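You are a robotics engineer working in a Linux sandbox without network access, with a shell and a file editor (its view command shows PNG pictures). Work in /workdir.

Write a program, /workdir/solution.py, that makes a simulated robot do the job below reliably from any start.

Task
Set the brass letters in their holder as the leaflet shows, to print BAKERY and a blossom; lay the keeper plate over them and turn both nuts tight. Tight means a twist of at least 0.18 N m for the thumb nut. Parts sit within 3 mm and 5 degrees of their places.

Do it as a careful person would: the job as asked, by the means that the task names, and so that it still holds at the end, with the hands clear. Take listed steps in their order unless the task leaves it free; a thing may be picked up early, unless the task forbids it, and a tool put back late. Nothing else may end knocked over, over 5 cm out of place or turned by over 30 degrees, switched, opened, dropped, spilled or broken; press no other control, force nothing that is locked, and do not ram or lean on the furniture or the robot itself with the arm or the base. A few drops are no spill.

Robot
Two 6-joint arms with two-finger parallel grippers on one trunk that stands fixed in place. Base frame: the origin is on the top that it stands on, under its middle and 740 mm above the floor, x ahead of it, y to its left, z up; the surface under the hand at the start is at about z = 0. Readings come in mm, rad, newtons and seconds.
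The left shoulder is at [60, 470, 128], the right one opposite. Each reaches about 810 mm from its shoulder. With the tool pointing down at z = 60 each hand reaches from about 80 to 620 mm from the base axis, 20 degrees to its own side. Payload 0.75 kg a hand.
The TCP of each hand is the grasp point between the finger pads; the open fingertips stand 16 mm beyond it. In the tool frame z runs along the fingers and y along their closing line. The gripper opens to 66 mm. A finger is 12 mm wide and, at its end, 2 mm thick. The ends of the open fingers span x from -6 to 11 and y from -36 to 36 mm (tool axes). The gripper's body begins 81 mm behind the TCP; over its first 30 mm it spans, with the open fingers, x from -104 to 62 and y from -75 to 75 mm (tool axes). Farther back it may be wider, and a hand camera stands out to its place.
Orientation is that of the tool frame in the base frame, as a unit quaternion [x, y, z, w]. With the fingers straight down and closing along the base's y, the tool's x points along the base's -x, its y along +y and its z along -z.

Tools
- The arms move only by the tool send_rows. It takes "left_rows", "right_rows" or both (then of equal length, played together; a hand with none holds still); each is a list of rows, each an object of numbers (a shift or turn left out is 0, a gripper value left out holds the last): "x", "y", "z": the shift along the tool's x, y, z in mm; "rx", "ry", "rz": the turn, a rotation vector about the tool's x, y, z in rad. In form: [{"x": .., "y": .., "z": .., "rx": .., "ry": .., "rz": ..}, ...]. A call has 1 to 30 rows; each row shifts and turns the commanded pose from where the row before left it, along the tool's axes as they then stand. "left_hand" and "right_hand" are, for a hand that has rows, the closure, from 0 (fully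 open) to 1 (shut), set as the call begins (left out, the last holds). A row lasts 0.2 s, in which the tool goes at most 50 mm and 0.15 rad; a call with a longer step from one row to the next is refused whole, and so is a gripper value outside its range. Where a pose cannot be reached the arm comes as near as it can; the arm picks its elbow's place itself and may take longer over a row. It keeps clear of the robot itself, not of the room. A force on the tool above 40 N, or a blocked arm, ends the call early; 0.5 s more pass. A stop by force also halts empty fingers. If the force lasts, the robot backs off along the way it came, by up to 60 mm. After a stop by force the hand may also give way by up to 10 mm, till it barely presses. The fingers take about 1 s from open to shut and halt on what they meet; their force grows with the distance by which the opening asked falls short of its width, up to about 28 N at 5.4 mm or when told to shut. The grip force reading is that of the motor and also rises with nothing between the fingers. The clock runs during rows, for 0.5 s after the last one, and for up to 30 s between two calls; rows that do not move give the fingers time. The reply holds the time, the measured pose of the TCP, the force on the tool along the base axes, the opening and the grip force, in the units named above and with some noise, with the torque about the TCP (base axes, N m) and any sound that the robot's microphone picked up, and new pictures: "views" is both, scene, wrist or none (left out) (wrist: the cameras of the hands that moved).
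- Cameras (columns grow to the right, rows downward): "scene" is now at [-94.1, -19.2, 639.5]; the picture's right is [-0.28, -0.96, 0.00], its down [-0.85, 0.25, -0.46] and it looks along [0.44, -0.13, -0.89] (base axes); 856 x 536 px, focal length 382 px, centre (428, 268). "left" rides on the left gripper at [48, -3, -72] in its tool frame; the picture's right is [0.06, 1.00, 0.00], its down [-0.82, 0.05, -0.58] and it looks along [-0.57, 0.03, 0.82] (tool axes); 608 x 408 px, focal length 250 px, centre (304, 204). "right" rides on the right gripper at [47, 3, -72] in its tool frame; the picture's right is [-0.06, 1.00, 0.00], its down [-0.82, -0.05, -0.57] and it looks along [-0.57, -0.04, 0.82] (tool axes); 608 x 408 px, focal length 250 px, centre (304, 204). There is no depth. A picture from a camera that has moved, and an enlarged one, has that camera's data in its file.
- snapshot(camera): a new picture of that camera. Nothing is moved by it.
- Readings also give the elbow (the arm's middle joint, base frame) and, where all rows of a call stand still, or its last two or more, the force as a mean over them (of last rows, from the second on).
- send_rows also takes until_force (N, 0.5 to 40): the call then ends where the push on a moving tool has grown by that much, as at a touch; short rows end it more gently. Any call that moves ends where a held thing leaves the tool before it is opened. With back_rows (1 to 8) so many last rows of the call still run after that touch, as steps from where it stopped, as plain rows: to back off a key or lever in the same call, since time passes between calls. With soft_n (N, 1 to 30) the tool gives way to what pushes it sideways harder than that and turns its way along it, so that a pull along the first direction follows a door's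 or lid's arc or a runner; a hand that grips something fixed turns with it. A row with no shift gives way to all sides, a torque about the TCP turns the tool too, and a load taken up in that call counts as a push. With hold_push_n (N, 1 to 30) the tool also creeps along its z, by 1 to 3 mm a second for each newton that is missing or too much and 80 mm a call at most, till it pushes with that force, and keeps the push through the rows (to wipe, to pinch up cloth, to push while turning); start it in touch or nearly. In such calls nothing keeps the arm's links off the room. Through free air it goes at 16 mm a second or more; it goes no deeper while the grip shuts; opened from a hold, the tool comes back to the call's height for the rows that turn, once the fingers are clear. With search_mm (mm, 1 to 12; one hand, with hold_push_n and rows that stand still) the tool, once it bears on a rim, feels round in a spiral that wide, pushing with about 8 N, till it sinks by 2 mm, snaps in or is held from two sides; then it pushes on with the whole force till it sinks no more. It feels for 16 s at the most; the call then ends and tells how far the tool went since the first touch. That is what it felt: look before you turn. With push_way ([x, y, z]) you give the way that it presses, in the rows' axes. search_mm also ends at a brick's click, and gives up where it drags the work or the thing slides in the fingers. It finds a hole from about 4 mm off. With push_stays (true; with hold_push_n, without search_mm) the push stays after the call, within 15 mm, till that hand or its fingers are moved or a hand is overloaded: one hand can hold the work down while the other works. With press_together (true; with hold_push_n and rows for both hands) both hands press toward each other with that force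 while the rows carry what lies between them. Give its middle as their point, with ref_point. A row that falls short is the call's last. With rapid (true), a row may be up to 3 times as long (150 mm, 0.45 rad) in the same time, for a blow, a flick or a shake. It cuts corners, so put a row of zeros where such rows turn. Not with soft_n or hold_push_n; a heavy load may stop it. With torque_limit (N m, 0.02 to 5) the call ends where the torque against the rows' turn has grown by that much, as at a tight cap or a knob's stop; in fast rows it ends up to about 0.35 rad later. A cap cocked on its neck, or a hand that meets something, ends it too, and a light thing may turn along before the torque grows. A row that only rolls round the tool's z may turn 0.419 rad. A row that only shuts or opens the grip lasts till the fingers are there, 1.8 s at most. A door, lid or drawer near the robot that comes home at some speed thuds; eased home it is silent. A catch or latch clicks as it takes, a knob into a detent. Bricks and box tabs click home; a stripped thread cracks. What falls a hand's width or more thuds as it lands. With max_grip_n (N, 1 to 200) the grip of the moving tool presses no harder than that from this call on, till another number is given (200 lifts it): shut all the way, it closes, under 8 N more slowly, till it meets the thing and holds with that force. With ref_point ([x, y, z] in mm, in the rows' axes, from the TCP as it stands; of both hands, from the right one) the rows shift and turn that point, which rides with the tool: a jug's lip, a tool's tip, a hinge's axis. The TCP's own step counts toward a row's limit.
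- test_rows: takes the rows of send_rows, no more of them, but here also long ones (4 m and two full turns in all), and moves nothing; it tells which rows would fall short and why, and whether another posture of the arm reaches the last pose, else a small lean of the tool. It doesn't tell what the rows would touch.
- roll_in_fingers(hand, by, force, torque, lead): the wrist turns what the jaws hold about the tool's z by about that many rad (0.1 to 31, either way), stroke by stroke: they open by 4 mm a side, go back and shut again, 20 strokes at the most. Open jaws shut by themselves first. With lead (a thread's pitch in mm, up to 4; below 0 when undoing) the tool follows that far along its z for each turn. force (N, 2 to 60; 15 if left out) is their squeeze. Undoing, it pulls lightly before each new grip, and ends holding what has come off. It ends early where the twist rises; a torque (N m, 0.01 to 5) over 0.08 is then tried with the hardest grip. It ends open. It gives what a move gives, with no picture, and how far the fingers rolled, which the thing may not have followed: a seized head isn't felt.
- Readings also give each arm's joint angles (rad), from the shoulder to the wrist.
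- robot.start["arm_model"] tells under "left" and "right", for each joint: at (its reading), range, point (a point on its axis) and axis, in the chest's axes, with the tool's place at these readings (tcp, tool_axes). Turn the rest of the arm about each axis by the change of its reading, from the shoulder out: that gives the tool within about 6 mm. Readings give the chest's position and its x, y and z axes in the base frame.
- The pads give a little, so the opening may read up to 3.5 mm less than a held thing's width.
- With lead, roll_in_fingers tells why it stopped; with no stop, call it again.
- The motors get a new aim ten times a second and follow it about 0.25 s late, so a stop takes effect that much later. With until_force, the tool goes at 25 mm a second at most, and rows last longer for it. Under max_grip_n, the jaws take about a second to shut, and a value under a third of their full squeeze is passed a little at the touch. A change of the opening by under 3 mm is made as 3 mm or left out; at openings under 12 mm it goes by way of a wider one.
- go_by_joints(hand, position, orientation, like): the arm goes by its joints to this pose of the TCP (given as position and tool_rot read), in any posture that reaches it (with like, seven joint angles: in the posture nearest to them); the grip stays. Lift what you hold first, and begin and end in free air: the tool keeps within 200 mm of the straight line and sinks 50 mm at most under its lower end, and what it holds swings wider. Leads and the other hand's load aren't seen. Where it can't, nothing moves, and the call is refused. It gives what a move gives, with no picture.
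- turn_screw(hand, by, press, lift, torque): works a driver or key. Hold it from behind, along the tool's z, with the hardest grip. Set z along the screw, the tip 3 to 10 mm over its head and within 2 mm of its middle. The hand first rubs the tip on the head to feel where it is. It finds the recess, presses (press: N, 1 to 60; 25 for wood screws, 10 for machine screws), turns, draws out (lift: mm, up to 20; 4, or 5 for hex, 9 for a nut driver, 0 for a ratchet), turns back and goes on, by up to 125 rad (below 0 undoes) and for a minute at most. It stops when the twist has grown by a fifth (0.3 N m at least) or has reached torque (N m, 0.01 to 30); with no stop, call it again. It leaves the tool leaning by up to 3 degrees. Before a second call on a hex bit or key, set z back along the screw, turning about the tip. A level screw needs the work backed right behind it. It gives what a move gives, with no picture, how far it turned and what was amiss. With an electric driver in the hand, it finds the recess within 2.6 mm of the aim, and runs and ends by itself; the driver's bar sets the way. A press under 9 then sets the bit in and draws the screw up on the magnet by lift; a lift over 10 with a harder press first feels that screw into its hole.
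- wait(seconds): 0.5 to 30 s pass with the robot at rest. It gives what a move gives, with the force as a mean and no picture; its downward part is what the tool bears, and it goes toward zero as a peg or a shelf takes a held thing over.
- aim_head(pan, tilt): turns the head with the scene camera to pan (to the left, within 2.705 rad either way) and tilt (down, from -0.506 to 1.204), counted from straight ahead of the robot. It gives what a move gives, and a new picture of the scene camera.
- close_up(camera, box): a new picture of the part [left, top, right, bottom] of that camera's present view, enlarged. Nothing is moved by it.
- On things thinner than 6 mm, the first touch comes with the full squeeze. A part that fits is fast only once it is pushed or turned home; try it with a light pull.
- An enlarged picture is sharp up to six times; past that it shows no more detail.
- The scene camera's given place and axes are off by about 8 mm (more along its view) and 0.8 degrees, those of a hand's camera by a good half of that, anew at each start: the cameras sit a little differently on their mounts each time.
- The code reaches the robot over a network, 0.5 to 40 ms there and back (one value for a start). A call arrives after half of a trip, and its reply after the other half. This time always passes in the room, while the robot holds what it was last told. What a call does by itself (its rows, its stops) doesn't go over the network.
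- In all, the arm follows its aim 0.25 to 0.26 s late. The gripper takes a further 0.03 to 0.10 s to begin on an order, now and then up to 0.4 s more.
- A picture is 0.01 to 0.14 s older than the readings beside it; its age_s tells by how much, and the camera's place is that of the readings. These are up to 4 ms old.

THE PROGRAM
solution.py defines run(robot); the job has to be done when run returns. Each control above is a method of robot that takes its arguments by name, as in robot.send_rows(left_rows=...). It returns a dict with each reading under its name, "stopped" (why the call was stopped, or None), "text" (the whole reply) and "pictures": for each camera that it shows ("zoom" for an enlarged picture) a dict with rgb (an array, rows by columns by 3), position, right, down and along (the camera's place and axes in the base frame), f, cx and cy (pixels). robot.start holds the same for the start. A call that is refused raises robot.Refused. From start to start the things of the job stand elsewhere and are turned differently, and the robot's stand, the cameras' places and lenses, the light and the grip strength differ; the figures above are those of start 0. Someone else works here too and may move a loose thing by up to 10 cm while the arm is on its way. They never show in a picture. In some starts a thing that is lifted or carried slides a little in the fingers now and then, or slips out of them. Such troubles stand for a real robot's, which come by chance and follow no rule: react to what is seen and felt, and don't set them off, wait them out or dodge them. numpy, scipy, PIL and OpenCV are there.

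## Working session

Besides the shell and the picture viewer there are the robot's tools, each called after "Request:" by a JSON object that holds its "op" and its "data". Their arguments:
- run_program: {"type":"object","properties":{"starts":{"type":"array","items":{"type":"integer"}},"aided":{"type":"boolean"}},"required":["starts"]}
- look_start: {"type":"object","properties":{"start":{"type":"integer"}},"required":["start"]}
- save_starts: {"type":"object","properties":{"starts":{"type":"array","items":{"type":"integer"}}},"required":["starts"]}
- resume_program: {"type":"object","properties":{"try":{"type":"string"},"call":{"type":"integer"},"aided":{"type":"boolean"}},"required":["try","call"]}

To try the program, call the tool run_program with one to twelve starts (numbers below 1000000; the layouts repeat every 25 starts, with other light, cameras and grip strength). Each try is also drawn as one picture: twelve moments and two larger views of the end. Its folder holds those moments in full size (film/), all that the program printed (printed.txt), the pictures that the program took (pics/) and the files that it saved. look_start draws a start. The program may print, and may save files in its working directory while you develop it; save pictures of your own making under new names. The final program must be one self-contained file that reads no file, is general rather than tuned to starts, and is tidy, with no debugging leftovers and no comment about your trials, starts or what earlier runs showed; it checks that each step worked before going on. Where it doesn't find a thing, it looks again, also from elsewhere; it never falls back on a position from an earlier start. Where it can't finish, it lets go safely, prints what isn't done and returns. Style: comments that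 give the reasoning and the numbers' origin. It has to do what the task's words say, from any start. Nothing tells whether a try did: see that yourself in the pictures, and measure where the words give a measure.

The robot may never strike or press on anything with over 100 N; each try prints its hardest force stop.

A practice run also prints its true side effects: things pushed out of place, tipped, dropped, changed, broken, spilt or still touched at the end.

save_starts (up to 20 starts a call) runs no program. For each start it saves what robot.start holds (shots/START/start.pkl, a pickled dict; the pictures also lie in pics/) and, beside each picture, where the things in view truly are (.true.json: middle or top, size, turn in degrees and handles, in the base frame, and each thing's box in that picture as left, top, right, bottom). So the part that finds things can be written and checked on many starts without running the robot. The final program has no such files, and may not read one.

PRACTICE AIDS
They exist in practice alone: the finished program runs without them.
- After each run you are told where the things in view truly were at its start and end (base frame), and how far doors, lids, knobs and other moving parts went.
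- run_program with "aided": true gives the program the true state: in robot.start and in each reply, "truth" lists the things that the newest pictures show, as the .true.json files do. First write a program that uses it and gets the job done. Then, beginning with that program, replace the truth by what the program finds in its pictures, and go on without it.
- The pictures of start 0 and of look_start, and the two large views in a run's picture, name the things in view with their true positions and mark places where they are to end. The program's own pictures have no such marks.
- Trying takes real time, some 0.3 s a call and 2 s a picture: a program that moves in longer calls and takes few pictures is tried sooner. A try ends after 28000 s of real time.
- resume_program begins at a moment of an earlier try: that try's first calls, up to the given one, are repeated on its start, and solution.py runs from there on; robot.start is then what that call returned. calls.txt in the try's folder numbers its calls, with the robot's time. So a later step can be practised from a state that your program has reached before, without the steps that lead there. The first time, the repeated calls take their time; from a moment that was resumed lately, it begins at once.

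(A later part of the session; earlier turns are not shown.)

```bash
cd /workdir && sed -n 1,420p solution.py
```

```text
"""Set BAKERY and a blossom in the type holder, lay the keeper on, tighten both nuts.

Between steps both hands are parked and the head camera surveys the table. The
next step is chosen from what it sees, so a part that was moved or lost is simply
fetched again. The arms' readings are millimetres and degrees off, so all fine
work is aimed with the hand's camera, which sees fingers, load and goal at once.
"""

import collections
import contextlib
import itertools

import cv2
import numpy as np
from scipy.spatial.transform import Rotation

# ---------------------------------------------------------------------------
# Poses: 4 x 4 matrices, lengths in mm, angles in rad
# ---------------------------------------------------------------------------

inv, norm = np.linalg.inv, np.linalg.norm
UP = np.array([0.0, 0.0, 1.0])


def pose(p=(0, 0, 0), R=np.eye(3)):
    T = np.eye(4)
    T[:3, :3], T[:3, 3] = R, p
    return T


def shift(x=0.0, y=0.0, z=0.0):
    return pose((x, y, z))


def turn(x=0.0, y=0.0, z=0.0):
    """The pure turn with this rotation vector."""
    return pose(R=cv2.Rodrigues(np.array([x, y, z], float))[0])


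def raised(T, by):
    return shift(z=by) @ T


def nudge(step):
    return shift(*step[:3]) @ turn(*step[3:])


def rotvec(T):
    return Rotation.from_matrix(np.array(T[:3, :3])).as_rotvec()


def carry(T, points):
    return np.asarray(points, float) @ T[:3, :3].T + T[:3, 3]


def heading(T):
    """The turn about the vertical, read off the y axis, which a lean leaves level."""
    return np.arctan2(-T[0, 1], T[1, 1])


def tilt(T):
    return np.arccos(np.clip(T[2, 2], -1, 1))


def wrap(angle):
    return (angle + np.pi) % (2 * np.pi) - np.pi


def blend(A, B, s):
    """The pose at the fraction s of the way from A to B."""
    T = A @ turn(*rotvec(inv(A) @ B) * s)
    T[:3, 3] += (B - A)[:3, 3] * s
    return T


def apart(A, B):
    """The level distance between two poses."""
    return norm((A - B)[:2, 3])


def oblong(a, b, z=0.0):
    """Corners of a rectangle with these half sides, clockwise from above."""
    return np.array([(-a, -b, z), (-a, b, z), (a, b, z), (a, -b, z)], float)


def oval(a, b, z=0.0, n=16):
    t = -np.arange(n) * 2 * np.pi / n
    return np.stack([a * np.cos(t), b * np.sin(t), np.full(n, z)], 1)


# ---------------------------------------------------------------------------
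# Seeing: outlines of known size are searched for and then fitted to edges
# ---------------------------------------------------------------------------

# Kinds of edge: weights on the slope of log(red, green, blue) that give a
# positive sum on the way out of the outline. Logs make it blind to exposure.
BRIGHT = (-0.2, -0.35, -0.45)   # polished glyph, or paper, on a darker ground
DARK = (0.2, 0.6, 0.2)          # black part on a lighter ground
BLUE_BLACK = (0.1, 0.9, -0.6)   # the keeper, told from its own shadow by colour
GREY_ON_WOOD = (0.8, 0.0, -0.8)  # by colour alone, so shadows don't count
GREY_ON_TABLE = (-0.8, 0.9, -0.3)
ANY = (0.0, 0.0, 0.0)           # facets that may be lighter or darker


class View:
    """A picture with its camera's pose T (x right, y down, z along)."""

    def __init__(self, picture, T=None):
        self.rgb = np.asarray(picture["rgb"])
        self.height, self.width = self.rgb.shape[:2]
        u, _, vt = np.linalg.svd(np.array([picture[k] for k in ("right", "down", "along")], float).T)
        self.T = pose(picture["position"], u @ vt) if T is None else T
        self.f = float(picture["f"])
        self.centre = np.array([picture["cx"], picture["cy"]], float) - 0.5
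        self.log = np.log(self.rgb.astype(np.float32) + 8)
        soft = cv2.GaussianBlur(self.rgb.astype(np.float32) + 8, (0, 0), 1.0)
        self.light = soft.mean(2)
        # Scaled so that a sharp edge reads about as its step in log brightness.
        self.slopes = [cv2.Sobel(soft, -1, *way) / soft * (2.5 / 8) for way in ((1, 0), (0, 1))]

    def project(self, points):
        q = (np.asarray(points, float) - self.T[:3, 3]) @ self.T[:3, :3]
        return self.centre + self.f * q[..., :2] / np.maximum(q[..., 2:], 1.0)

    def at_height(self, pixel, z):
        """Where a pixel's ray meets the level z."""
        ray = self.T[:3, :3] @ np.r_[(np.asarray(pixel) - self.centre) / self.f, 1]
        return self.T[:3, 3] + ray * (z - self.T[2, 3]) / ray[2]

    def shows(self, points, border=3):
        uv = self.project(points)
        return ((uv > border) & (uv < np.array([self.width, self.height]) - 1 - border)).all(-1)

    def flat(self, image, T, half, scale):
        """The image as seen square onto T's x-y plane, at scale px per mm; 0 outside."""
        x, y = (np.arange(-round(h * scale), round(h * scale) + 1) / scale for h in half)
        grid = np.stack([*np.meshgrid(x, y), np.zeros((len(y), len(x)))], -1)
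        uv = self.project(carry(T, grid)).astype(np.float32)
        return cv2.remap(image, uv[..., 0], uv[..., 1], cv2.INTER_LINEAR)

    def cover(self, bodies):
        """Mask of the pixels behind these convex bodies, with a small rim."""
        mask = np.zeros((self.height, self.width), np.uint8)
        for body in bodies:
            hull = cv2.convexHull(np.clip(self.project(body), -2e4, 2e4).astype(np.int32))
            cv2.fillConvexPoly(mask, hull, 1)
        return cv2.dilate(mask, np.ones((7, 7)))


def edge(corners, kind, step, facing=UP, closed=True):
    """Samples of a clockwise outline, one row each: place, direction, kind and
    the normal of the face that has to look at the camera for it to show."""
    corners = np.asarray(corners, float)
    rows = []
    for a, b in zip(corners, np.roll(corners, -1, 0) if closed else corners[1:]):
        n = max(1, round(norm(b - a) / step))
        rows += [[a + (b - a) * (k + 0.5) / n, (b - a) / norm(b - a), kind, facing] for k in range(n)]
    return np.array(rows, float)


def placed(T, edges):
    out = edges @ T[:3, :3].T
    out[:, 0] += T[:3, 3]
    out[:, 2] = edges[:, 2]
    return out


def search(view, mark, T, reach, scale, angles):
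    """Slide and turn a level outline of one kind within reach of the pose T.
    Returns the best pose and its mean agreement with the picture (1 at most)."""
    size = norm(mark[:, 0, :2], axis=1).max() + 2 / scale
    half = np.ceil((np.broadcast_to(reach, 2) + size) * scale) / scale
    plane = T @ shift(z=mark[0, 0, 2])
    image = view.log @ mark[0, 2].astype(np.float32)
    image = cv2.pyrDown(view.flat(image, plane, half, 2 * scale))
    slope = np.dstack([cv2.Sobel(image, -1, 1, 0), cv2.Sobel(image, -1, 0, 1)]) / 8
    # Every clear edge counts alike; soft shading (under 0.06 a pixel) hardly counts.
    slope /= np.sqrt((slope ** 2).sum(2, keepdims=True) + 0.06 ** 2)
    slope *= cv2.erode(view.flat(np.ones(view.rgb.shape[:2], np.uint8), plane, half, scale), np.ones((5, 5)))[..., None]
    r = int(size * scale)
    found = []
    for angle in angles:
        spin = turn(z=angle)
        cells = np.round(carry(spin, mark[:, 0])[:, :2] * scale).astype(int) + r
        template = np.zeros((2 * r + 1, 2 * r + 1, 2), np.float32)
        np.add.at(template, (cells[:, 1], cells[:, 0]), carry(spin, np.cross(UP, mark[:, 1]))[:, :2])
        _, score, _, at = cv2.minMaxLoc(cv2.matchTemplate(slope, template, cv2.TM_CCORR))
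        found.append((T @ shift(*((np.array(at) + r) / scale - half)) @ spin, score / len(mark)))
    return best(found)


def crossings(view, edges, T, reach, hidden):
    """For the samples that are in sight: the picture's edges along their normals."""
    E = placed(T, edges)
    ray = E[:, 0] - view.T[:3, 3]
    uv = view.project(E[:, 0])
    way = view.project(E[:, 0] + 0.05 * E[:, 1]) - uv
    normal = np.stack([way[:, 1], -way[:, 0]], 1) / (norm(way, axis=1)[:, None] + 1e-9)
    seen = view.shows(E[:, 0]) & (norm(way, axis=1) * norm(ray, axis=1) > 0.012 * view.f)
    seen &= (E[:, 3] * ray).sum(1) <= -0.12 * norm(ray, axis=1) * norm(E[:, 3], axis=1)
    if hidden is not None:
        seen[seen] = hidden[tuple(uv[seen, ::-1].astype(int).T)] == 0
    if seen.sum() < 12:
        return None
    uv, normal, kind = uv[seen], normal[seen], edges[seen, 2][:, None]
    steps = np.arange(-reach, reach + 0.1, 0.5)
    probe = (uv[:, None] + steps[:, None] * normal[:, None]).astype(np.float32)
    gx, gy, light = (cv2.remap(g, probe[..., 0], probe[..., 1], cv2.INTER_CUBIC) for g in (*view.slopes, view.light))
    nx, ny = normal.T[..., None, None]
    across, along = (np.where(kind.any(2), (g * kind).sum(2), np.sqrt((g ** 2).mean(2)))
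                     for g in (gx * nx + gy * ny, gy * nx - gx * ny))
    # The place comes from the plain slope: that of the log would make bright things too large.
    a, b, c = ((across * light)[:, k:k + len(steps) - 2] for k in range(3))
    across, along = across[:, 1:-1], along[:, 1:-1]
    peak = (b > a) & (b >= c) & (across > 0.02)
    at = steps[1:-1] + peak * 0.25 * (a - c) / np.minimum(a - 2 * b + c, -1e-9)
    strength = peak * across ** 2 / (across ** 2 + 0.1 ** 2 + 4 * along ** 2)
    return edges[seen, 0], uv, normal, at, strength


def fit(view, edges, T, spread, slack, hidden=None, prior=None):
    """Refine the pose T, which may be off by slack mm. spread: how far the truth
    may lie from the prior pose, for three shifts and three turns in its own axes.
    Returns the pose and the share of the samples in sight that lie on an edge."""
    prior = T if prior is None else prior
    stiffness = np.diag(1 / np.array(spread, float) ** 2)
    sigma = max(1.0, slack * view.f / np.median(norm(carry(T, edges[:, 0]) - view.T[:3, 3], axis=1)))
    while True:
        found = crossings(view, edges, T, np.ceil(2.5 * sigma + 1), hidden)
        if found is None:
            return T, 0.0
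        points, uv, normal, at, strength = found
        J = np.stack([((view.project(carry(T @ nudge(1e-4 * e), points)) - uv) * normal).sum(1) * 1e4
                      for e in np.eye(6)], 1)
        off = inv(prior) @ T
        pull = stiffness @ np.r_[off[:3, 3], rotvec(off)]
        step = np.zeros(6)
        for _ in range(4):
            likely = strength * np.exp(-0.5 * ((at - (J @ step)[:, None]) / sigma) ** 2)
            pick = np.arange(len(at)), likely.argmax(1)
            JW = J.T * likely[pick] / (2 * sigma) ** 2
            step = np.linalg.solve(JW @ J + stiffness, JW @ at[pick] - pull)
        T = T @ nudge(step)
        if sigma <= 0.7:
            hits = (strength * (np.abs(at - (J @ step)[:, None]) < 1.3)).max(1) > 0.25
            return T, float(hits.mean())
        sigma = max(0.7, sigma * 0.65)


def best(found):
    """Of some (pose, score, ...), the one that scores highest."""
    return max(found, key=lambda one: one[1])


def best_fit(view, edges, guesses, *arguments, **options):
    return best(fit(view, edges, T, *arguments, **options) for T in guesses)


# ---------------------------------------------------------------------------
# The parts, measured from enlarged pictures. Origins: middle of the underside;
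# of the holder, the middle of its top. A set block has the holder's axes.
# ---------------------------------------------------------------------------

# Block width, and the glyph's outlines as seen from above (x right, y up).
GLYPHS = {
    "B": (18.0, "-6.76,-5.78 -7.3,-4.61 -7.5,-3.33 -7.4,-2.01 -6.76,-0.78 -6.03,-0.2 -5.14,0.2 -3.58,0.59 "
          "-5.29,1.76 -6.12,3.04 -6.27,4.31 -6.17,5.24 -5.63,6.42 -4.61,7.2 -2.84,7.74 0,7.84 "
          "7.45,7.84 7.45,6.86 5.49,6.47 5.49,-6.47 7.45,-6.86 7.45,-7.84 -1.76,-7.84 -3.87,-7.5 "
          "-5.59,-6.81 ; -2.5,-6.03 -1.37,-6.42 1.67,-6.42 1.67,-0.24 -1.47,-0.24 -2.94,-1.03 "
          "-3.48,-2.5 -3.43,-4.07 -3.14,-5.19 ; -1.47,1.62 -0.49,1.27 1.67,1.27 1.67,6.42 "
          "-0.78,6.42 -1.57,6.03 -2.06,5.39 -2.3,3.92 -2.01,2.21"),
    "A": (19.85, "-8.38,-7.84 -8.38,-6.86 -7.2,-6.52 -1.71,7.84 1.71,7.84 7.2,-6.52 8.38,-6.86 8.38,-7.84 "
          "3.58,-7.84 3.58,-6.86 5.54,-6.52 4.12,-2.65 -1.67,-2.65 -3.14,-6.52 -1.42,-6.86 "
          "-1.42,-7.84 ; -1.23,-1.27 3.63,-1.27 1.18,5.34"),
    "K": (21.2, "-9.02,-7.84 -9.02,-6.86 -7.5,-6.47 -0.73,2.11 -5.83,6.47 -7.74,6.86 -7.74,7.84 "
          "-2.25,7.84 -2.25,6.86 -3.53,6.52 3.28,0.49 3.28,6.47 1.27,6.86 1.27,7.84 9.02,7.84 "
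          "9.02,6.86 7.06,6.47 7.06,-6.47 9.02,-6.86 9.02,-7.84 1.08,-7.84 1.08,-6.86 3.28,-6.47 "
          "3.28,-1.52 2.01,-0.39 -3.77,-7.84"),
    "E": (17.45, "-7.06,-7.84 -7.2,-3.23 -5.93,-3.23 -5.24,-6.22 1.42,-6.37 1.42,-0.59 -2.5,-0.59 "
          "-2.89,-2.35 -4.12,-2.35 -4.12,2.65 -2.89,2.65 -2.5,0.93 1.42,0.93 1.42,6.42 -4.56,6.32 "
          "-5,3.72 -6.17,3.72 -6.17,7.84 7.2,7.84 7.2,6.86 5.24,6.47 5.24,-6.47 7.2,-6.86 7.2,-7.84"),
    "R": (20.1, "8.38,-7.84 0.73,-7.84 0.73,-6.86 2.74,-6.47 2.74,-1.27 0.93,-1.27 -3.43,-7.84 "
          "-8.57,-7.84 -8.57,-6.86 -6.86,-6.47 -2.84,-0.98 -4.8,0.2 -5.63,1.76 -5.83,2.99 "
          "-5.78,4.46 -5.39,5.54 -4.66,6.42 -3.23,7.25 -0.78,7.84 8.57,7.84 8.57,6.86 6.62,6.47 "
          "6.62,-6.47 8.38,-6.86 ; -0.88,0.49 0.29,0.2 2.74,0.2 2.74,6.42 0.59,6.42 -0.39,6.27 "
          "-1.32,5.83 -1.76,5.24 -2.01,4.41 -2.06,2.69 -1.71,1.32"),
    "Y": (19.7, "-4.56,-7.84 -4.56,-6.86 -2.06,-6.47 -2.06,-1.76 -6.57,6.52 -8.33,6.86 -8.33,7.84 "
          "-2.79,7.84 -2.79,6.86 -4.66,6.52 -1.27,0.29 2.16,6.52 0.15,6.86 0.15,7.84 8.33,7.84 "
          "8.33,6.86 6.52,6.52 1.81,-1.76 1.81,-6.47 4.31,-6.86 4.31,-7.84"),
    "P": (16.7, "-1.62,-7.84 -1.62,-6.86 0.98,-6.47 0.98,-1.81 -2.89,-1.62 -4.46,-1.13 -5.59,-0.34 "
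          "-6.37,0.73 -6.81,2.3 -6.81,4.02 -6.32,5.68 -5,6.96 -2.84,7.69 -0.69,7.84 6.81,7.84 "
          "6.81,6.86 4.8,6.47 4.8,-6.47 6.62,-6.86 6.62,-7.84 ; 0.98,-0.34 0.98,6.42 -0.54,6.42 "
          "-1.67,6.08 -2.35,5.54 -2.74,4.66 -2.89,2.55 -2.6,1.03 -1.91,0.2 -1.08,-0.2"),
    "F": (16.4, "-1.86,-7.84 -1.86,-6.86 0.88,-6.47 0.88,-0.98 -3.04,-0.98 -3.43,-2.74 -4.66,-2.74 "
          "-4.66,2.25 -3.43,2.25 -3.04,0.54 0.88,0.54 0.88,6.42 -5.05,6.32 -5.49,3.72 -6.66,3.72 "
          "-6.66,7.84 6.66,7.84 6.66,6.86 4.7,6.47 4.7,-6.47 6.66,-6.86 6.66,-7.84"),
}
FOOT, BODY = 14.0, 10.6                 # half lengths of a block's foot and body
FOOT_TOP, FACE, RELIEF = 7.2, 21.0, 23.0  # heights of foot, body and glyph
HOLDER_TOP = 21.0                       # above the table
POCKET, DEPTH = (68.95, 14.55), 7.3      # half sides, inside a chamfer of 1 mm
STUD, STUD_TOP = 102.65, 13.1            # the M6 studs stand at x = +-STUD
PLATE, WINDOW, THICK = (117.6, 24.0), (70.0, 11.8), 5.0  # the keeper
RAIL = (PLATE[1] + WINDOW[1]) / 2       # the middle of the strips beside its window
REST_TOP = 14.0                         # the keeper waits on a wooden rest
NUT_RADIUS, NUT_TOP = 13.05, 10.5


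class Part:
    """half: half sides; grip: half widths along x and y where fingers take it; tips: how
    low their tips go; mark: the outline to search for; edges: all that is fitted."""

    def __init__(self, name, half, top, grip, tips, mark, more=()):
        self.name, self.half, self.top, self.grip, self.tips, self.mark = name, half, top, grip, tips, mark
        self.edges = np.concatenate([mark, *more])
        self.body = np.r_[oblong(*half), oblong(*half, top)]
        self.round, self.period = False, 360  # it is the same after a turn by so many degrees
        self.spins, self.handles = range(0, 360, 15), [(0,) * 6]  # how and where it may be taken
        self.spread = [6, 6, 6, 0.05, 0.05, 0.05]  # of a fit in a hand's picture
        self.play = 3.3                 # how far the opening may be from its width: the pads give
        self.solids = [self.body]       # convex pieces that hide what lies behind
        self.tipped, self.lying = 0, []  # see make_lying()

    def resting(self, T):
        """The turn T, shifted so that the part touches the table over the origin."""
        corners = carry(T, np.concatenate(self.solids))
        return shift(*-corners.mean(0)[:2], -corners[:, 2].min()) @ T


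def make_lying(block, edges, spin, angle, next_angle):
    """A block or nut as it lies when spun and then tipped about y, with its top toward +x.
    A turn back by part.tipped brings it to its next stable attitude, at next_angle."""
    T = block.resting(turn(y=angle) @ turn(z=spin))
    solids = [carry(T, solid) for solid in block.solids]
    *half, top = np.abs(np.concatenate(solids)).max(0)
    part = Part(block.name, half, top, half, 5.0, placed(T, edges))
    part.solids, part.spread, part.tipped = solids, block.spread, angle - next_angle
    part.play = 9                       # it is held by its foot or by its body
    return part


def make_block(name, width, loops):
    w = width / 2
    more = [edge(oblong(w, BODY, FACE), ANY, 0.7), edge(oblong(w, FOOT), ANY, 0.7, -UP)]
    for s in (1, -1):
        end, ledge = (0, s, 0), (0, s, 0.3)
        lines = [([(-w, s * y, z), (w, s * y, z)], facing) for y, z, facing in
                 ((FOOT, 0, end), (FOOT, FOOT_TOP, ledge), (BODY, FOOT_TOP, end), (BODY, FACE, end))]
        lines += [([(s * w, -y, z), (s * w, y, z)], (s, 0, 0)) for y, z in ((FOOT, 0), (BODY, FACE))]
        for x in (w, -w):
            a, b, c, d = ((x, s * y, z) for y, z in ((FOOT, 0), (FOOT, FOOT_TOP), (BODY, FOOT_TOP), (BODY, FACE)))
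            lines += [([a, b, c, d], (x, 0, 0)), ([a, b], end), ([c, d], end)]
        more += [edge(line, ANY, 0.7, facing, closed=False) for line, facing in lines]
    mark = np.concatenate([edge(loop, BRIGHT, 0.5) for loop in loops])
    # The fingertips stay 3 mm over its foot, so that they clear the holder.
    part = Part(name, (w, FOOT), RELIEF, (w, BODY), FOOT_TOP + 3.3, mark, more)
    tiers = (w, FOOT, 0, FOOT_TOP), (w, BODY, FOOT_TOP, FACE), (w - 1.5, 8, FACE, RELIEF)
    part.solids = [np.r_[oblong(x, y, low), oblong(x, y, high)] for x, y, low, high in tiers]
    # Dropped, it may land on a side, on an end (drooping, as the foot is longer) or on its glyph.
    side = np.pi / 2
    end = side + np.arctan2(FOOT - BODY, FACE - FOOT_TOP)
    part.lying = [make_lying(part, np.concatenate(more)[::2], *how)
                  for how in ((0, side, 0), (side, end, 0), (side, np.pi, end))]
    return part


def make_holder():
    a, b = POCKET
    more = [edge(oblong(a + 1, b + 1), ANY, 1.0)]
    for z, rise in ((-1, 0.5), (-DEPTH, 0)):
        corners = oblong(a, b, z)
        for k, inward in enumerate(((1, 0), (0, -1), (-1, 0), (0, 1))):
            more.append(edge(corners[[k, (k + 1) % 4]], ANY, 1.0, (*inward, rise), closed=False))
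    more += [edge(oval(2.05, 2.05, STUD_TOP) + (x, 0, 0), ANY, 0.5) for x in (STUD, -STUD)]
    # Its room is that of the wooden jig round it.
    return Part("holder", (140, 38), 0, None, None, edge(oblong(PLATE[0], 26.2), GREY_ON_WOOD, 1.5), more)


def make_keeper():
    mark = np.r_[edge(oblong(*PLATE, THICK), BLUE_BLACK, 1.5), edge(oblong(*WINDOW, THICK)[::-1], BLUE_BLACK, 1.5)]
    part = Part("keeper", PLATE, THICK, PLATE, -2.0, mark)
    # Its walls are black too: where one faces the camera, the outline is that wall's lower edge.
    upper, lower = mark.copy(), placed(shift(z=-THICK), mark)
    wall = np.cross(UP, mark[:, 1])
    upper[:, 3], lower[:, 3] = 0.15 * UP - wall, 0.15 * UP + wall
    holes = [edge(oval(4.05, 4.05, THICK) + (x, 0, 0), ANY, 0.7) for x in (STUD, -STUD)]
    part.edges = np.concatenate([upper, lower, *holes])
    part.spread[3] = 1e-4               # so narrow that its roll hardly shows
    # If it lies close beside something, it is taken off its middle, or by one rail through the window;
    # on the table with higher fingertips; if it leans, with a hand that leans less.
    part.period, part.spins = 180, (0, 180)
    part.handles = list(itertools.product((0, -25, 25, -50, 50), (0, -RAIL, RAIL), (0, 3), (0, -0.2, 0.2), [0], [0]))
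    rail, end = oblong(PLATE[0], (PLATE[1] - WINDOW[1]) / 2), oblong((PLATE[0] - WINDOW[0]) / 2, PLATE[1])
    part.solids = [np.r_[piece, piece + (0, 0, THICK)] + s * (np.array([*PLATE, 0]) - piece.max(0))
                   for piece in (rail, end) for s in (1, -1)]
    return part


def make_nut(kind):
    mark = np.r_[edge(oval(NUT_RADIUS, NUT_RADIUS, NUT_TOP, 24), kind, 1.1),
                 edge(oval(3.3, 3.3, NUT_TOP)[::-1], kind, 0.6)]
    part = Part("nut", (13, 13), NUT_TOP, (13, 13), 3.5, mark)
    part.edges[:, 2] = ANY              # its polished top may mirror the black hand
    part.round, part.period, part.solids = True, 15, [np.r_[oval(13, 13), oval(13, 13, NUT_TOP)]]
    part.spread = [6, 6, 6, 0.02, 0.02, 1e-4]
    part.lying = [make_lying(part, part.edges, 0, np.pi / 2, 0)]  # on its rim
    return part


def make_lump():
    """Any block or nut that lies askew, and so is taken unseen: it is from 10 to 36 mm wide."""
    part = Part("fallen part", (14, 14), 26, (18, 18), 4.0, np.zeros((0, 4, 3)))
    part.round, part.period, part.play = True, 15, 27
    part.handles = [(0, 0, z, 0, 0, 0) for z in (0, 4, 8)]
    return part


BLOCKS = {name: make_block(name, width, [[[*map(float, p.split(",")), RELIEF] for p in loop.split()]
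                                         for loop in text.split(";")])
          for name, (width, text) in GLYPHS.items()}
```

Request:
{"op": "run_program", "data": {"starts": [138,1018,1188,1029]}}

```text
start 138: the program ran to its end; ended at 1352 s after 870 calls; force stops 0; side effects: none; picture: runs/075_start138/film.png
truly, at the start (base frame, mm): letter b block middle [150.0, 193.0, 12.0], turned -45.0 degrees; letter a block middle [241.0, -248.0, 12.0], turned -23.0 degrees; letter k block middle [163.0, 69.0, 12.0], turned 51.0 degrees; letter e block middle [128.0, 249.0, 12.0], turned 104.0 degrees; letter r block middle [7.0, -187.0, 12.0], turned -4.0 degrees; letter y block middle [263.0, 151.0, 12.0], turned -96.0 degrees; blossom block middle [153.0, -314.0, 12.0], turned -127.0 degrees; keeper plate middle [221.0, -82.0, 17.0], turned -92.0 degrees; thumb nut middle [34.0, 146.0, 5.0], turned 145.0 degrees; thumb nut middle [178.0, -386.0, 5.0], turned 12.0 degrees; leaflet middle [395.0, -142.0, 133.0], turned -87.0 degrees; keeper rest middle [221.0, -82.0, 7.0], turned -92.0 degrees; type holder middle [110.0, -110.0, 20.0], turned -90.0 degrees; letter p block middle [20.0, 80.0, 12.0], turned -86.0 degrees; gold foil reel middle [510.0, -440.0, 50.0], turned 90.0 degrees; letter f block middle [30.0, -380.0, 12.0], turned -85.0 degrees
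truly, at the end (base frame, mm): letter b block middle [109.0, -171.0, 26.0], turned -90.0 degrees; letter a block middle [109.0, -152.0, 26.0], turned -90.0 degrees; letter k block middle [109.0, -131.0, 26.0], turned -90.0 degrees; letter e block middle [110.0, -112.0, 26.0], turned -90.0 degrees; letter r block middle [109.0, -93.0, 26.0], turned -90.0 degrees; letter y block middle [109.0, -73.0, 26.0], turned -90.0 degrees; blossom block middle [109.0, -53.0, 26.0], turned -90.0 degrees; keeper plate middle [109.0, -111.0, 24.0], turned -90.0 degrees; thumb nut middle [109.0, -8.0, 32.0], turned 139.0 degrees; thumb nut middle [109.0, -213.0, 32.0], turned 28.0 degrees; cake slice blank right side middle [168.0, 642.0, 1.0], turned to -0.0 degrees (shut 90.0, open 0.0); silver foil reel middle [490.0, -520.0, 30.0], turned 90.0 degrees; gold foil reel middle [510.0, -440.0, 50.0], turned 90.0 degrees; leaflet middle [459.0, 700.0, 133.0], turned -90.0 degrees; letter f block middle [30.0, -380.0, 12.0], turned -85.0 degrees; cake slice blank right ear middle [59.0, 610.0, 1.0], turned to -0.0 degrees (shut 107.0, open 0.0)
truly, parts that move: cake slice blank right side turns from 90 (shut) to 0 (open) degrees: -0 at the start, -0 to -0 on the way, -0 at the end; cake slice blank right ear turns from 107 (shut) to 0 (open) degrees: -0 at the start, -0 to -0 on the way, -0 at the end
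Done.

start 1018: the program ran to its end; ended at 1276 s after 780 calls; force stops 0; side effects: none; picture: runs/075_start1018/film.png
truly, at the start (base frame, mm): letter b block middle [230.0, -37.0, 12.0], turned 87.0 degrees; letter a block middle [36.0, -94.0, 12.0], turned -90.0 degrees; letter k block middle [54.0, 273.0, 12.0], turned 37.0 degrees; letter e block middle [82.0, 192.0, 12.0], turned 113.0 degrees; letter r block middle [226.0, -337.0, 12.0], turned -66.0 degrees; letter y block middle [31.0, 190.0, 12.0], turned -143.0 degrees; blossom block middle [28.0, -279.0, 12.0], turned 54.0 degrees; keeper plate middle [323.0, -108.0, 17.0], turned -82.0 degrees; thumb nut middle [217.0, 200.0, 5.0], turned -121.0 degrees; thumb nut middle [84.0, -279.0, 5.0], turned 116.0 degrees; leaflet middle [496.0, -131.0, 133.0], turned -93.0 degrees; keeper rest middle [323.0, -108.0, 7.0], turned -82.0 degrees; type holder middle [160.0, -110.0, 20.0], turned -90.0 degrees; letter p block middle [70.0, 80.0, 12.0], turned -86.0 degrees; letter f block middle [80.0, -380.0, 12.0], turned -85.0 degrees; gold foil reel middle [560.0, -440.0, 50.0], turned 90.0 degrees
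truly, at the end (base frame, mm): letter b block middle [159.0, -171.0, 26.0], turned -90.0 degrees; letter a block middle [159.0, -152.0, 26.0], turned -90.0 degrees; letter k block middle [159.0, -131.0, 26.0], turned -90.0 degrees; letter e block middle [159.0, -112.0, 26.0], turned -90.0 degrees; letter r block middle [159.0, -93.0, 26.0], turned -90.0 degrees; letter y block middle [159.0, -73.0, 26.0], turned -90.0 degrees; blossom block middle [159.0, -54.0, 26.0], turned 90.0 degrees; keeper plate middle [160.0, -111.0, 24.0], turned -90.0 degrees; thumb nut middle [159.0, -8.0, 32.0], turned -53.0 degrees; thumb nut middle [159.0, -213.0, 32.0], turned 95.0 degrees; cake slice blank right side middle [218.0, 642.0, 1.0], turned to -0.0 degrees (shut 90.0, open 0.0); letter f block middle [80.0, -380.0, 12.0], turned -85.0 degrees; cake slice blank right ear middle [109.0, 610.0, 1.0], turned to -0.0 degrees (shut 107.0, open 0.0); cake slice blank middle [208.0, 700.0, 1.0], turned -90.0 degrees; silver foil reel middle [540.0, -520.0, 30.0], turned 90.0 degrees; gold foil reel middle [560.0, -440.0, 50.0], turned 90.0 degrees
truly, parts that move: cake slice blank right side turns from 90 (shut) to 0 (open) degrees: -0 at the start, -0 to -0 on the way, -0 at the end; cake slice blank right ear turns from 107 (shut) to 0 (open) degrees: -0 at the start, -0 to -0 on the way, -0 at the end
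Done.

start 1188: the program ran to its end; ended at 1359 s after 853 calls; force stops 0; side effects: none; picture: runs/075_start1188/film.png
truly, at the start (base frame, mm): letter b block middle [150.0, 193.0, 12.0], turned -45.0 degrees; letter a block middle [241.0, -248.0, 12.0], turned -23.0 degrees; letter k block middle [163.0, 69.0, 12.0], turned 51.0 degrees; letter e block middle [128.0, 249.0, 12.0], turned 104.0 degrees; letter r block middle [7.0, -187.0, 12.0], turned -4.0 degrees; letter y block middle [263.0, 151.0, 12.0], turned -96.0 degrees; blossom block middle [153.0, -314.0, 12.0], turned -127.0 degrees; keeper plate middle [221.0, -82.0, 17.0], turned -92.0 degrees; thumb nut middle [34.0, 146.0, 5.0], turned 145.0 degrees; thumb nut middle [178.0, -386.0, 5.0], turned 12.0 degrees; leaflet middle [395.0, -142.0, 133.0], turned -87.0 degrees; keeper rest middle [221.0, -82.0, 7.0], turned -92.0 degrees; gold foil reel middle [510.0, -440.0, 50.0], turned 90.0 degrees; type holder middle [110.0, -110.0, 20.0], turned -90.0 degrees; silver foil reel middle [490.0, -520.0, 30.0], turned 90.0 degrees; letter p block middle [20.0, 80.0, 12.0], turned -86.0 degrees
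truly, at the end (base frame, mm): letter b block middle [109.0, -171.0, 26.0], turned -90.0 degrees; letter a block middle [109.0, -152.0, 26.0], turned -90.0 degrees; letter k block middle [109.0, -131.0, 26.0], turned -90.0 degrees; letter e block middle [109.0, -112.0, 26.0], turned -90.0 degrees; letter r block middle [109.0, -93.0, 26.0], turned -90.0 degrees; letter y block middle [109.0, -73.0, 26.0], turned -90.0 degrees; blossom block middle [109.0, -53.0, 26.0], turned -90.0 degrees; keeper plate middle [109.0, -112.0, 24.0], turned -90.0 degrees; thumb nut middle [109.0, -8.0, 32.0], turned 148.0 degrees; thumb nut middle [109.0, -213.0, 32.0], turned 55.0 degrees; cake slice blank right side middle [168.0, 642.0, 1.0], turned to -0.0 degrees (shut 90.0, open 0.0); silver foil reel middle [490.0, -520.0, 30.0], turned 90.0 degrees; gold foil reel middle [510.0, -440.0, 50.0], turned 90.0 degrees; leaflet middle [459.0, 700.0, 133.0], turned -90.0 degrees; letter f block middle [30.0, -380.0, 12.0], turned -85.0 degrees; cake slice blank right ear middle [59.0, 610.0, 1.0], turned to -0.0 degrees (shut 107.0, open 0.0)
truly, parts that move: cake slice blank right side turns from 90 (shut) to 0 (open) degrees: -0 at the start, -0 to -0 on the way, -0 at the end; cake slice blank right ear turns from 107 (shut) to 0 (open) degrees: -0 at the start, -0 to -0 on the way, -0 at the end
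Trying again: the left arm stopped in row 4 (left hand): the held thing left the tool.
Trying again: the left arm stopped in row 4 (left hand): the held thing left the tool.
Done.

start 1029: the program ran to its end; ended at 890 s after 802 calls; force stops 1, the hardest at 40 N; side effects: type e on the floor; picture: runs/075_start1029/film.png
truly, at the start (base frame, mm): letter b block middle [64.0, 183.0, 12.0], turned 141.0 degrees; letter a block middle [285.0, -376.0, 12.0], turned -165.0 degrees; letter k block middle [6.0, 84.0, 12.0], turned 52.0 degrees; letter e block middle [-66.0, 266.0, 12.0], turned 14.0 degrees; letter r block middle [208.0, -307.0, 12.0], turned 176.0 degrees; letter y block middle [232.0, 182.0, 12.0], turned 156.0 degrees; blossom block middle [46.0, -255.0, 12.0], turned -167.0 degrees; keeper plate middle [225.0, -60.0, 17.0], turned -90.0 degrees; thumb nut middle [187.0, 93.0, 5.0], turned -57.0 degrees; thumb nut middle [285.0, -47.0, 5.0], turned -77.0 degrees; leaflet middle [440.0, -62.0, 133.0], turned -96.0 degrees; keeper rest middle [225.0, -60.0, 7.0], turned -90.0 degrees; type holder middle [110.0, -60.0, 20.0], turned -90.0 degrees; gold foil reel middle [510.0, -390.0, 50.0], turned 90.0 degrees; silver foil reel middle [490.0, -470.0, 30.0], turned 90.0 degrees; letter p block middle [20.0, 130.0, 12.0], turned -86.0 degrees
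truly, at the end (base frame, mm): letter b block middle [110.0, -121.0, 26.0], turned -90.0 degrees; letter a block middle [109.0, -102.0, 26.0], turned -90.0 degrees; letter k block middle [109.0, -81.0, 26.0], turned -90.0 degrees; letter r block middle [208.0, -307.0, 12.0], turned 176.0 degrees; letter y block middle [232.0, 182.0, 12.0], turned 156.0 degrees; blossom block middle [46.0, -255.0, 12.0], turned -167.0 degrees; keeper plate middle [225.0, -60.0, 17.0], turned -90.0 degrees; thumb nut middle [187.0, 93.0, 5.0], turned -57.0 degrees; thumb nut middle [285.0, -47.0, 5.0], turned -77.0 degrees; silver foil reel middle [490.0, -470.0, 30.0], turned 90.0 degrees; gold foil reel middle [510.0, -390.0, 50.0], turned 90.0 degrees; cake slice blank right side middle [168.0, 692.0, 1.0], turned to -0.0 degrees (shut 90.0, open 0.0); letter f block middle [30.0, -330.0, 12.0], turned -85.0 degrees; brown slice lid middle [257.0, -759.0, 16.0], turned -170.0 degrees; leaflet middle [459.0, 750.0, 133.0], turned -90.0 degrees; green ribbon reel middle [510.0, -745.0, 14.0], turned 90.0 degrees
truly, parts that move: cake slice blank right side turns from 90 (shut) to 0 (open) degrees: -0 at the start, -0 to -0 on the way, -0 at the end; cake slice blank right ear turns from 107 (shut) to 0 (open) degrees: -0 at the start, -0 to -0 on the way, -0 at the end
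Trying again: the left arm stopped in row 10 (left hand): the held thing left the tool.
Trying again: no hand can get at the fallen part.
Trying again: the E is not in sight.
Trying again: no hand can get at the fallen part.
Trying again: the right arm stopped in row 1 (right hand): the force on the tool passed its limit at 40 N (the readings are from after the stop).
Trying again: no hand can get at the fallen part.
Trying again: no hand can get at the fallen part.
Trying again: no hand can get at the fallen part.
Trying again: no hand can get at the fallen part.
Trying again: no hand can get at the fallen part.
Trying again: no hand can get at the fallen part.
Trying again: no hand can get at the fallen part.
Not done: set the E, set the R, set the Y, set the blossom, lay the keeper on, tighten the right nut, tighten the left nut
```

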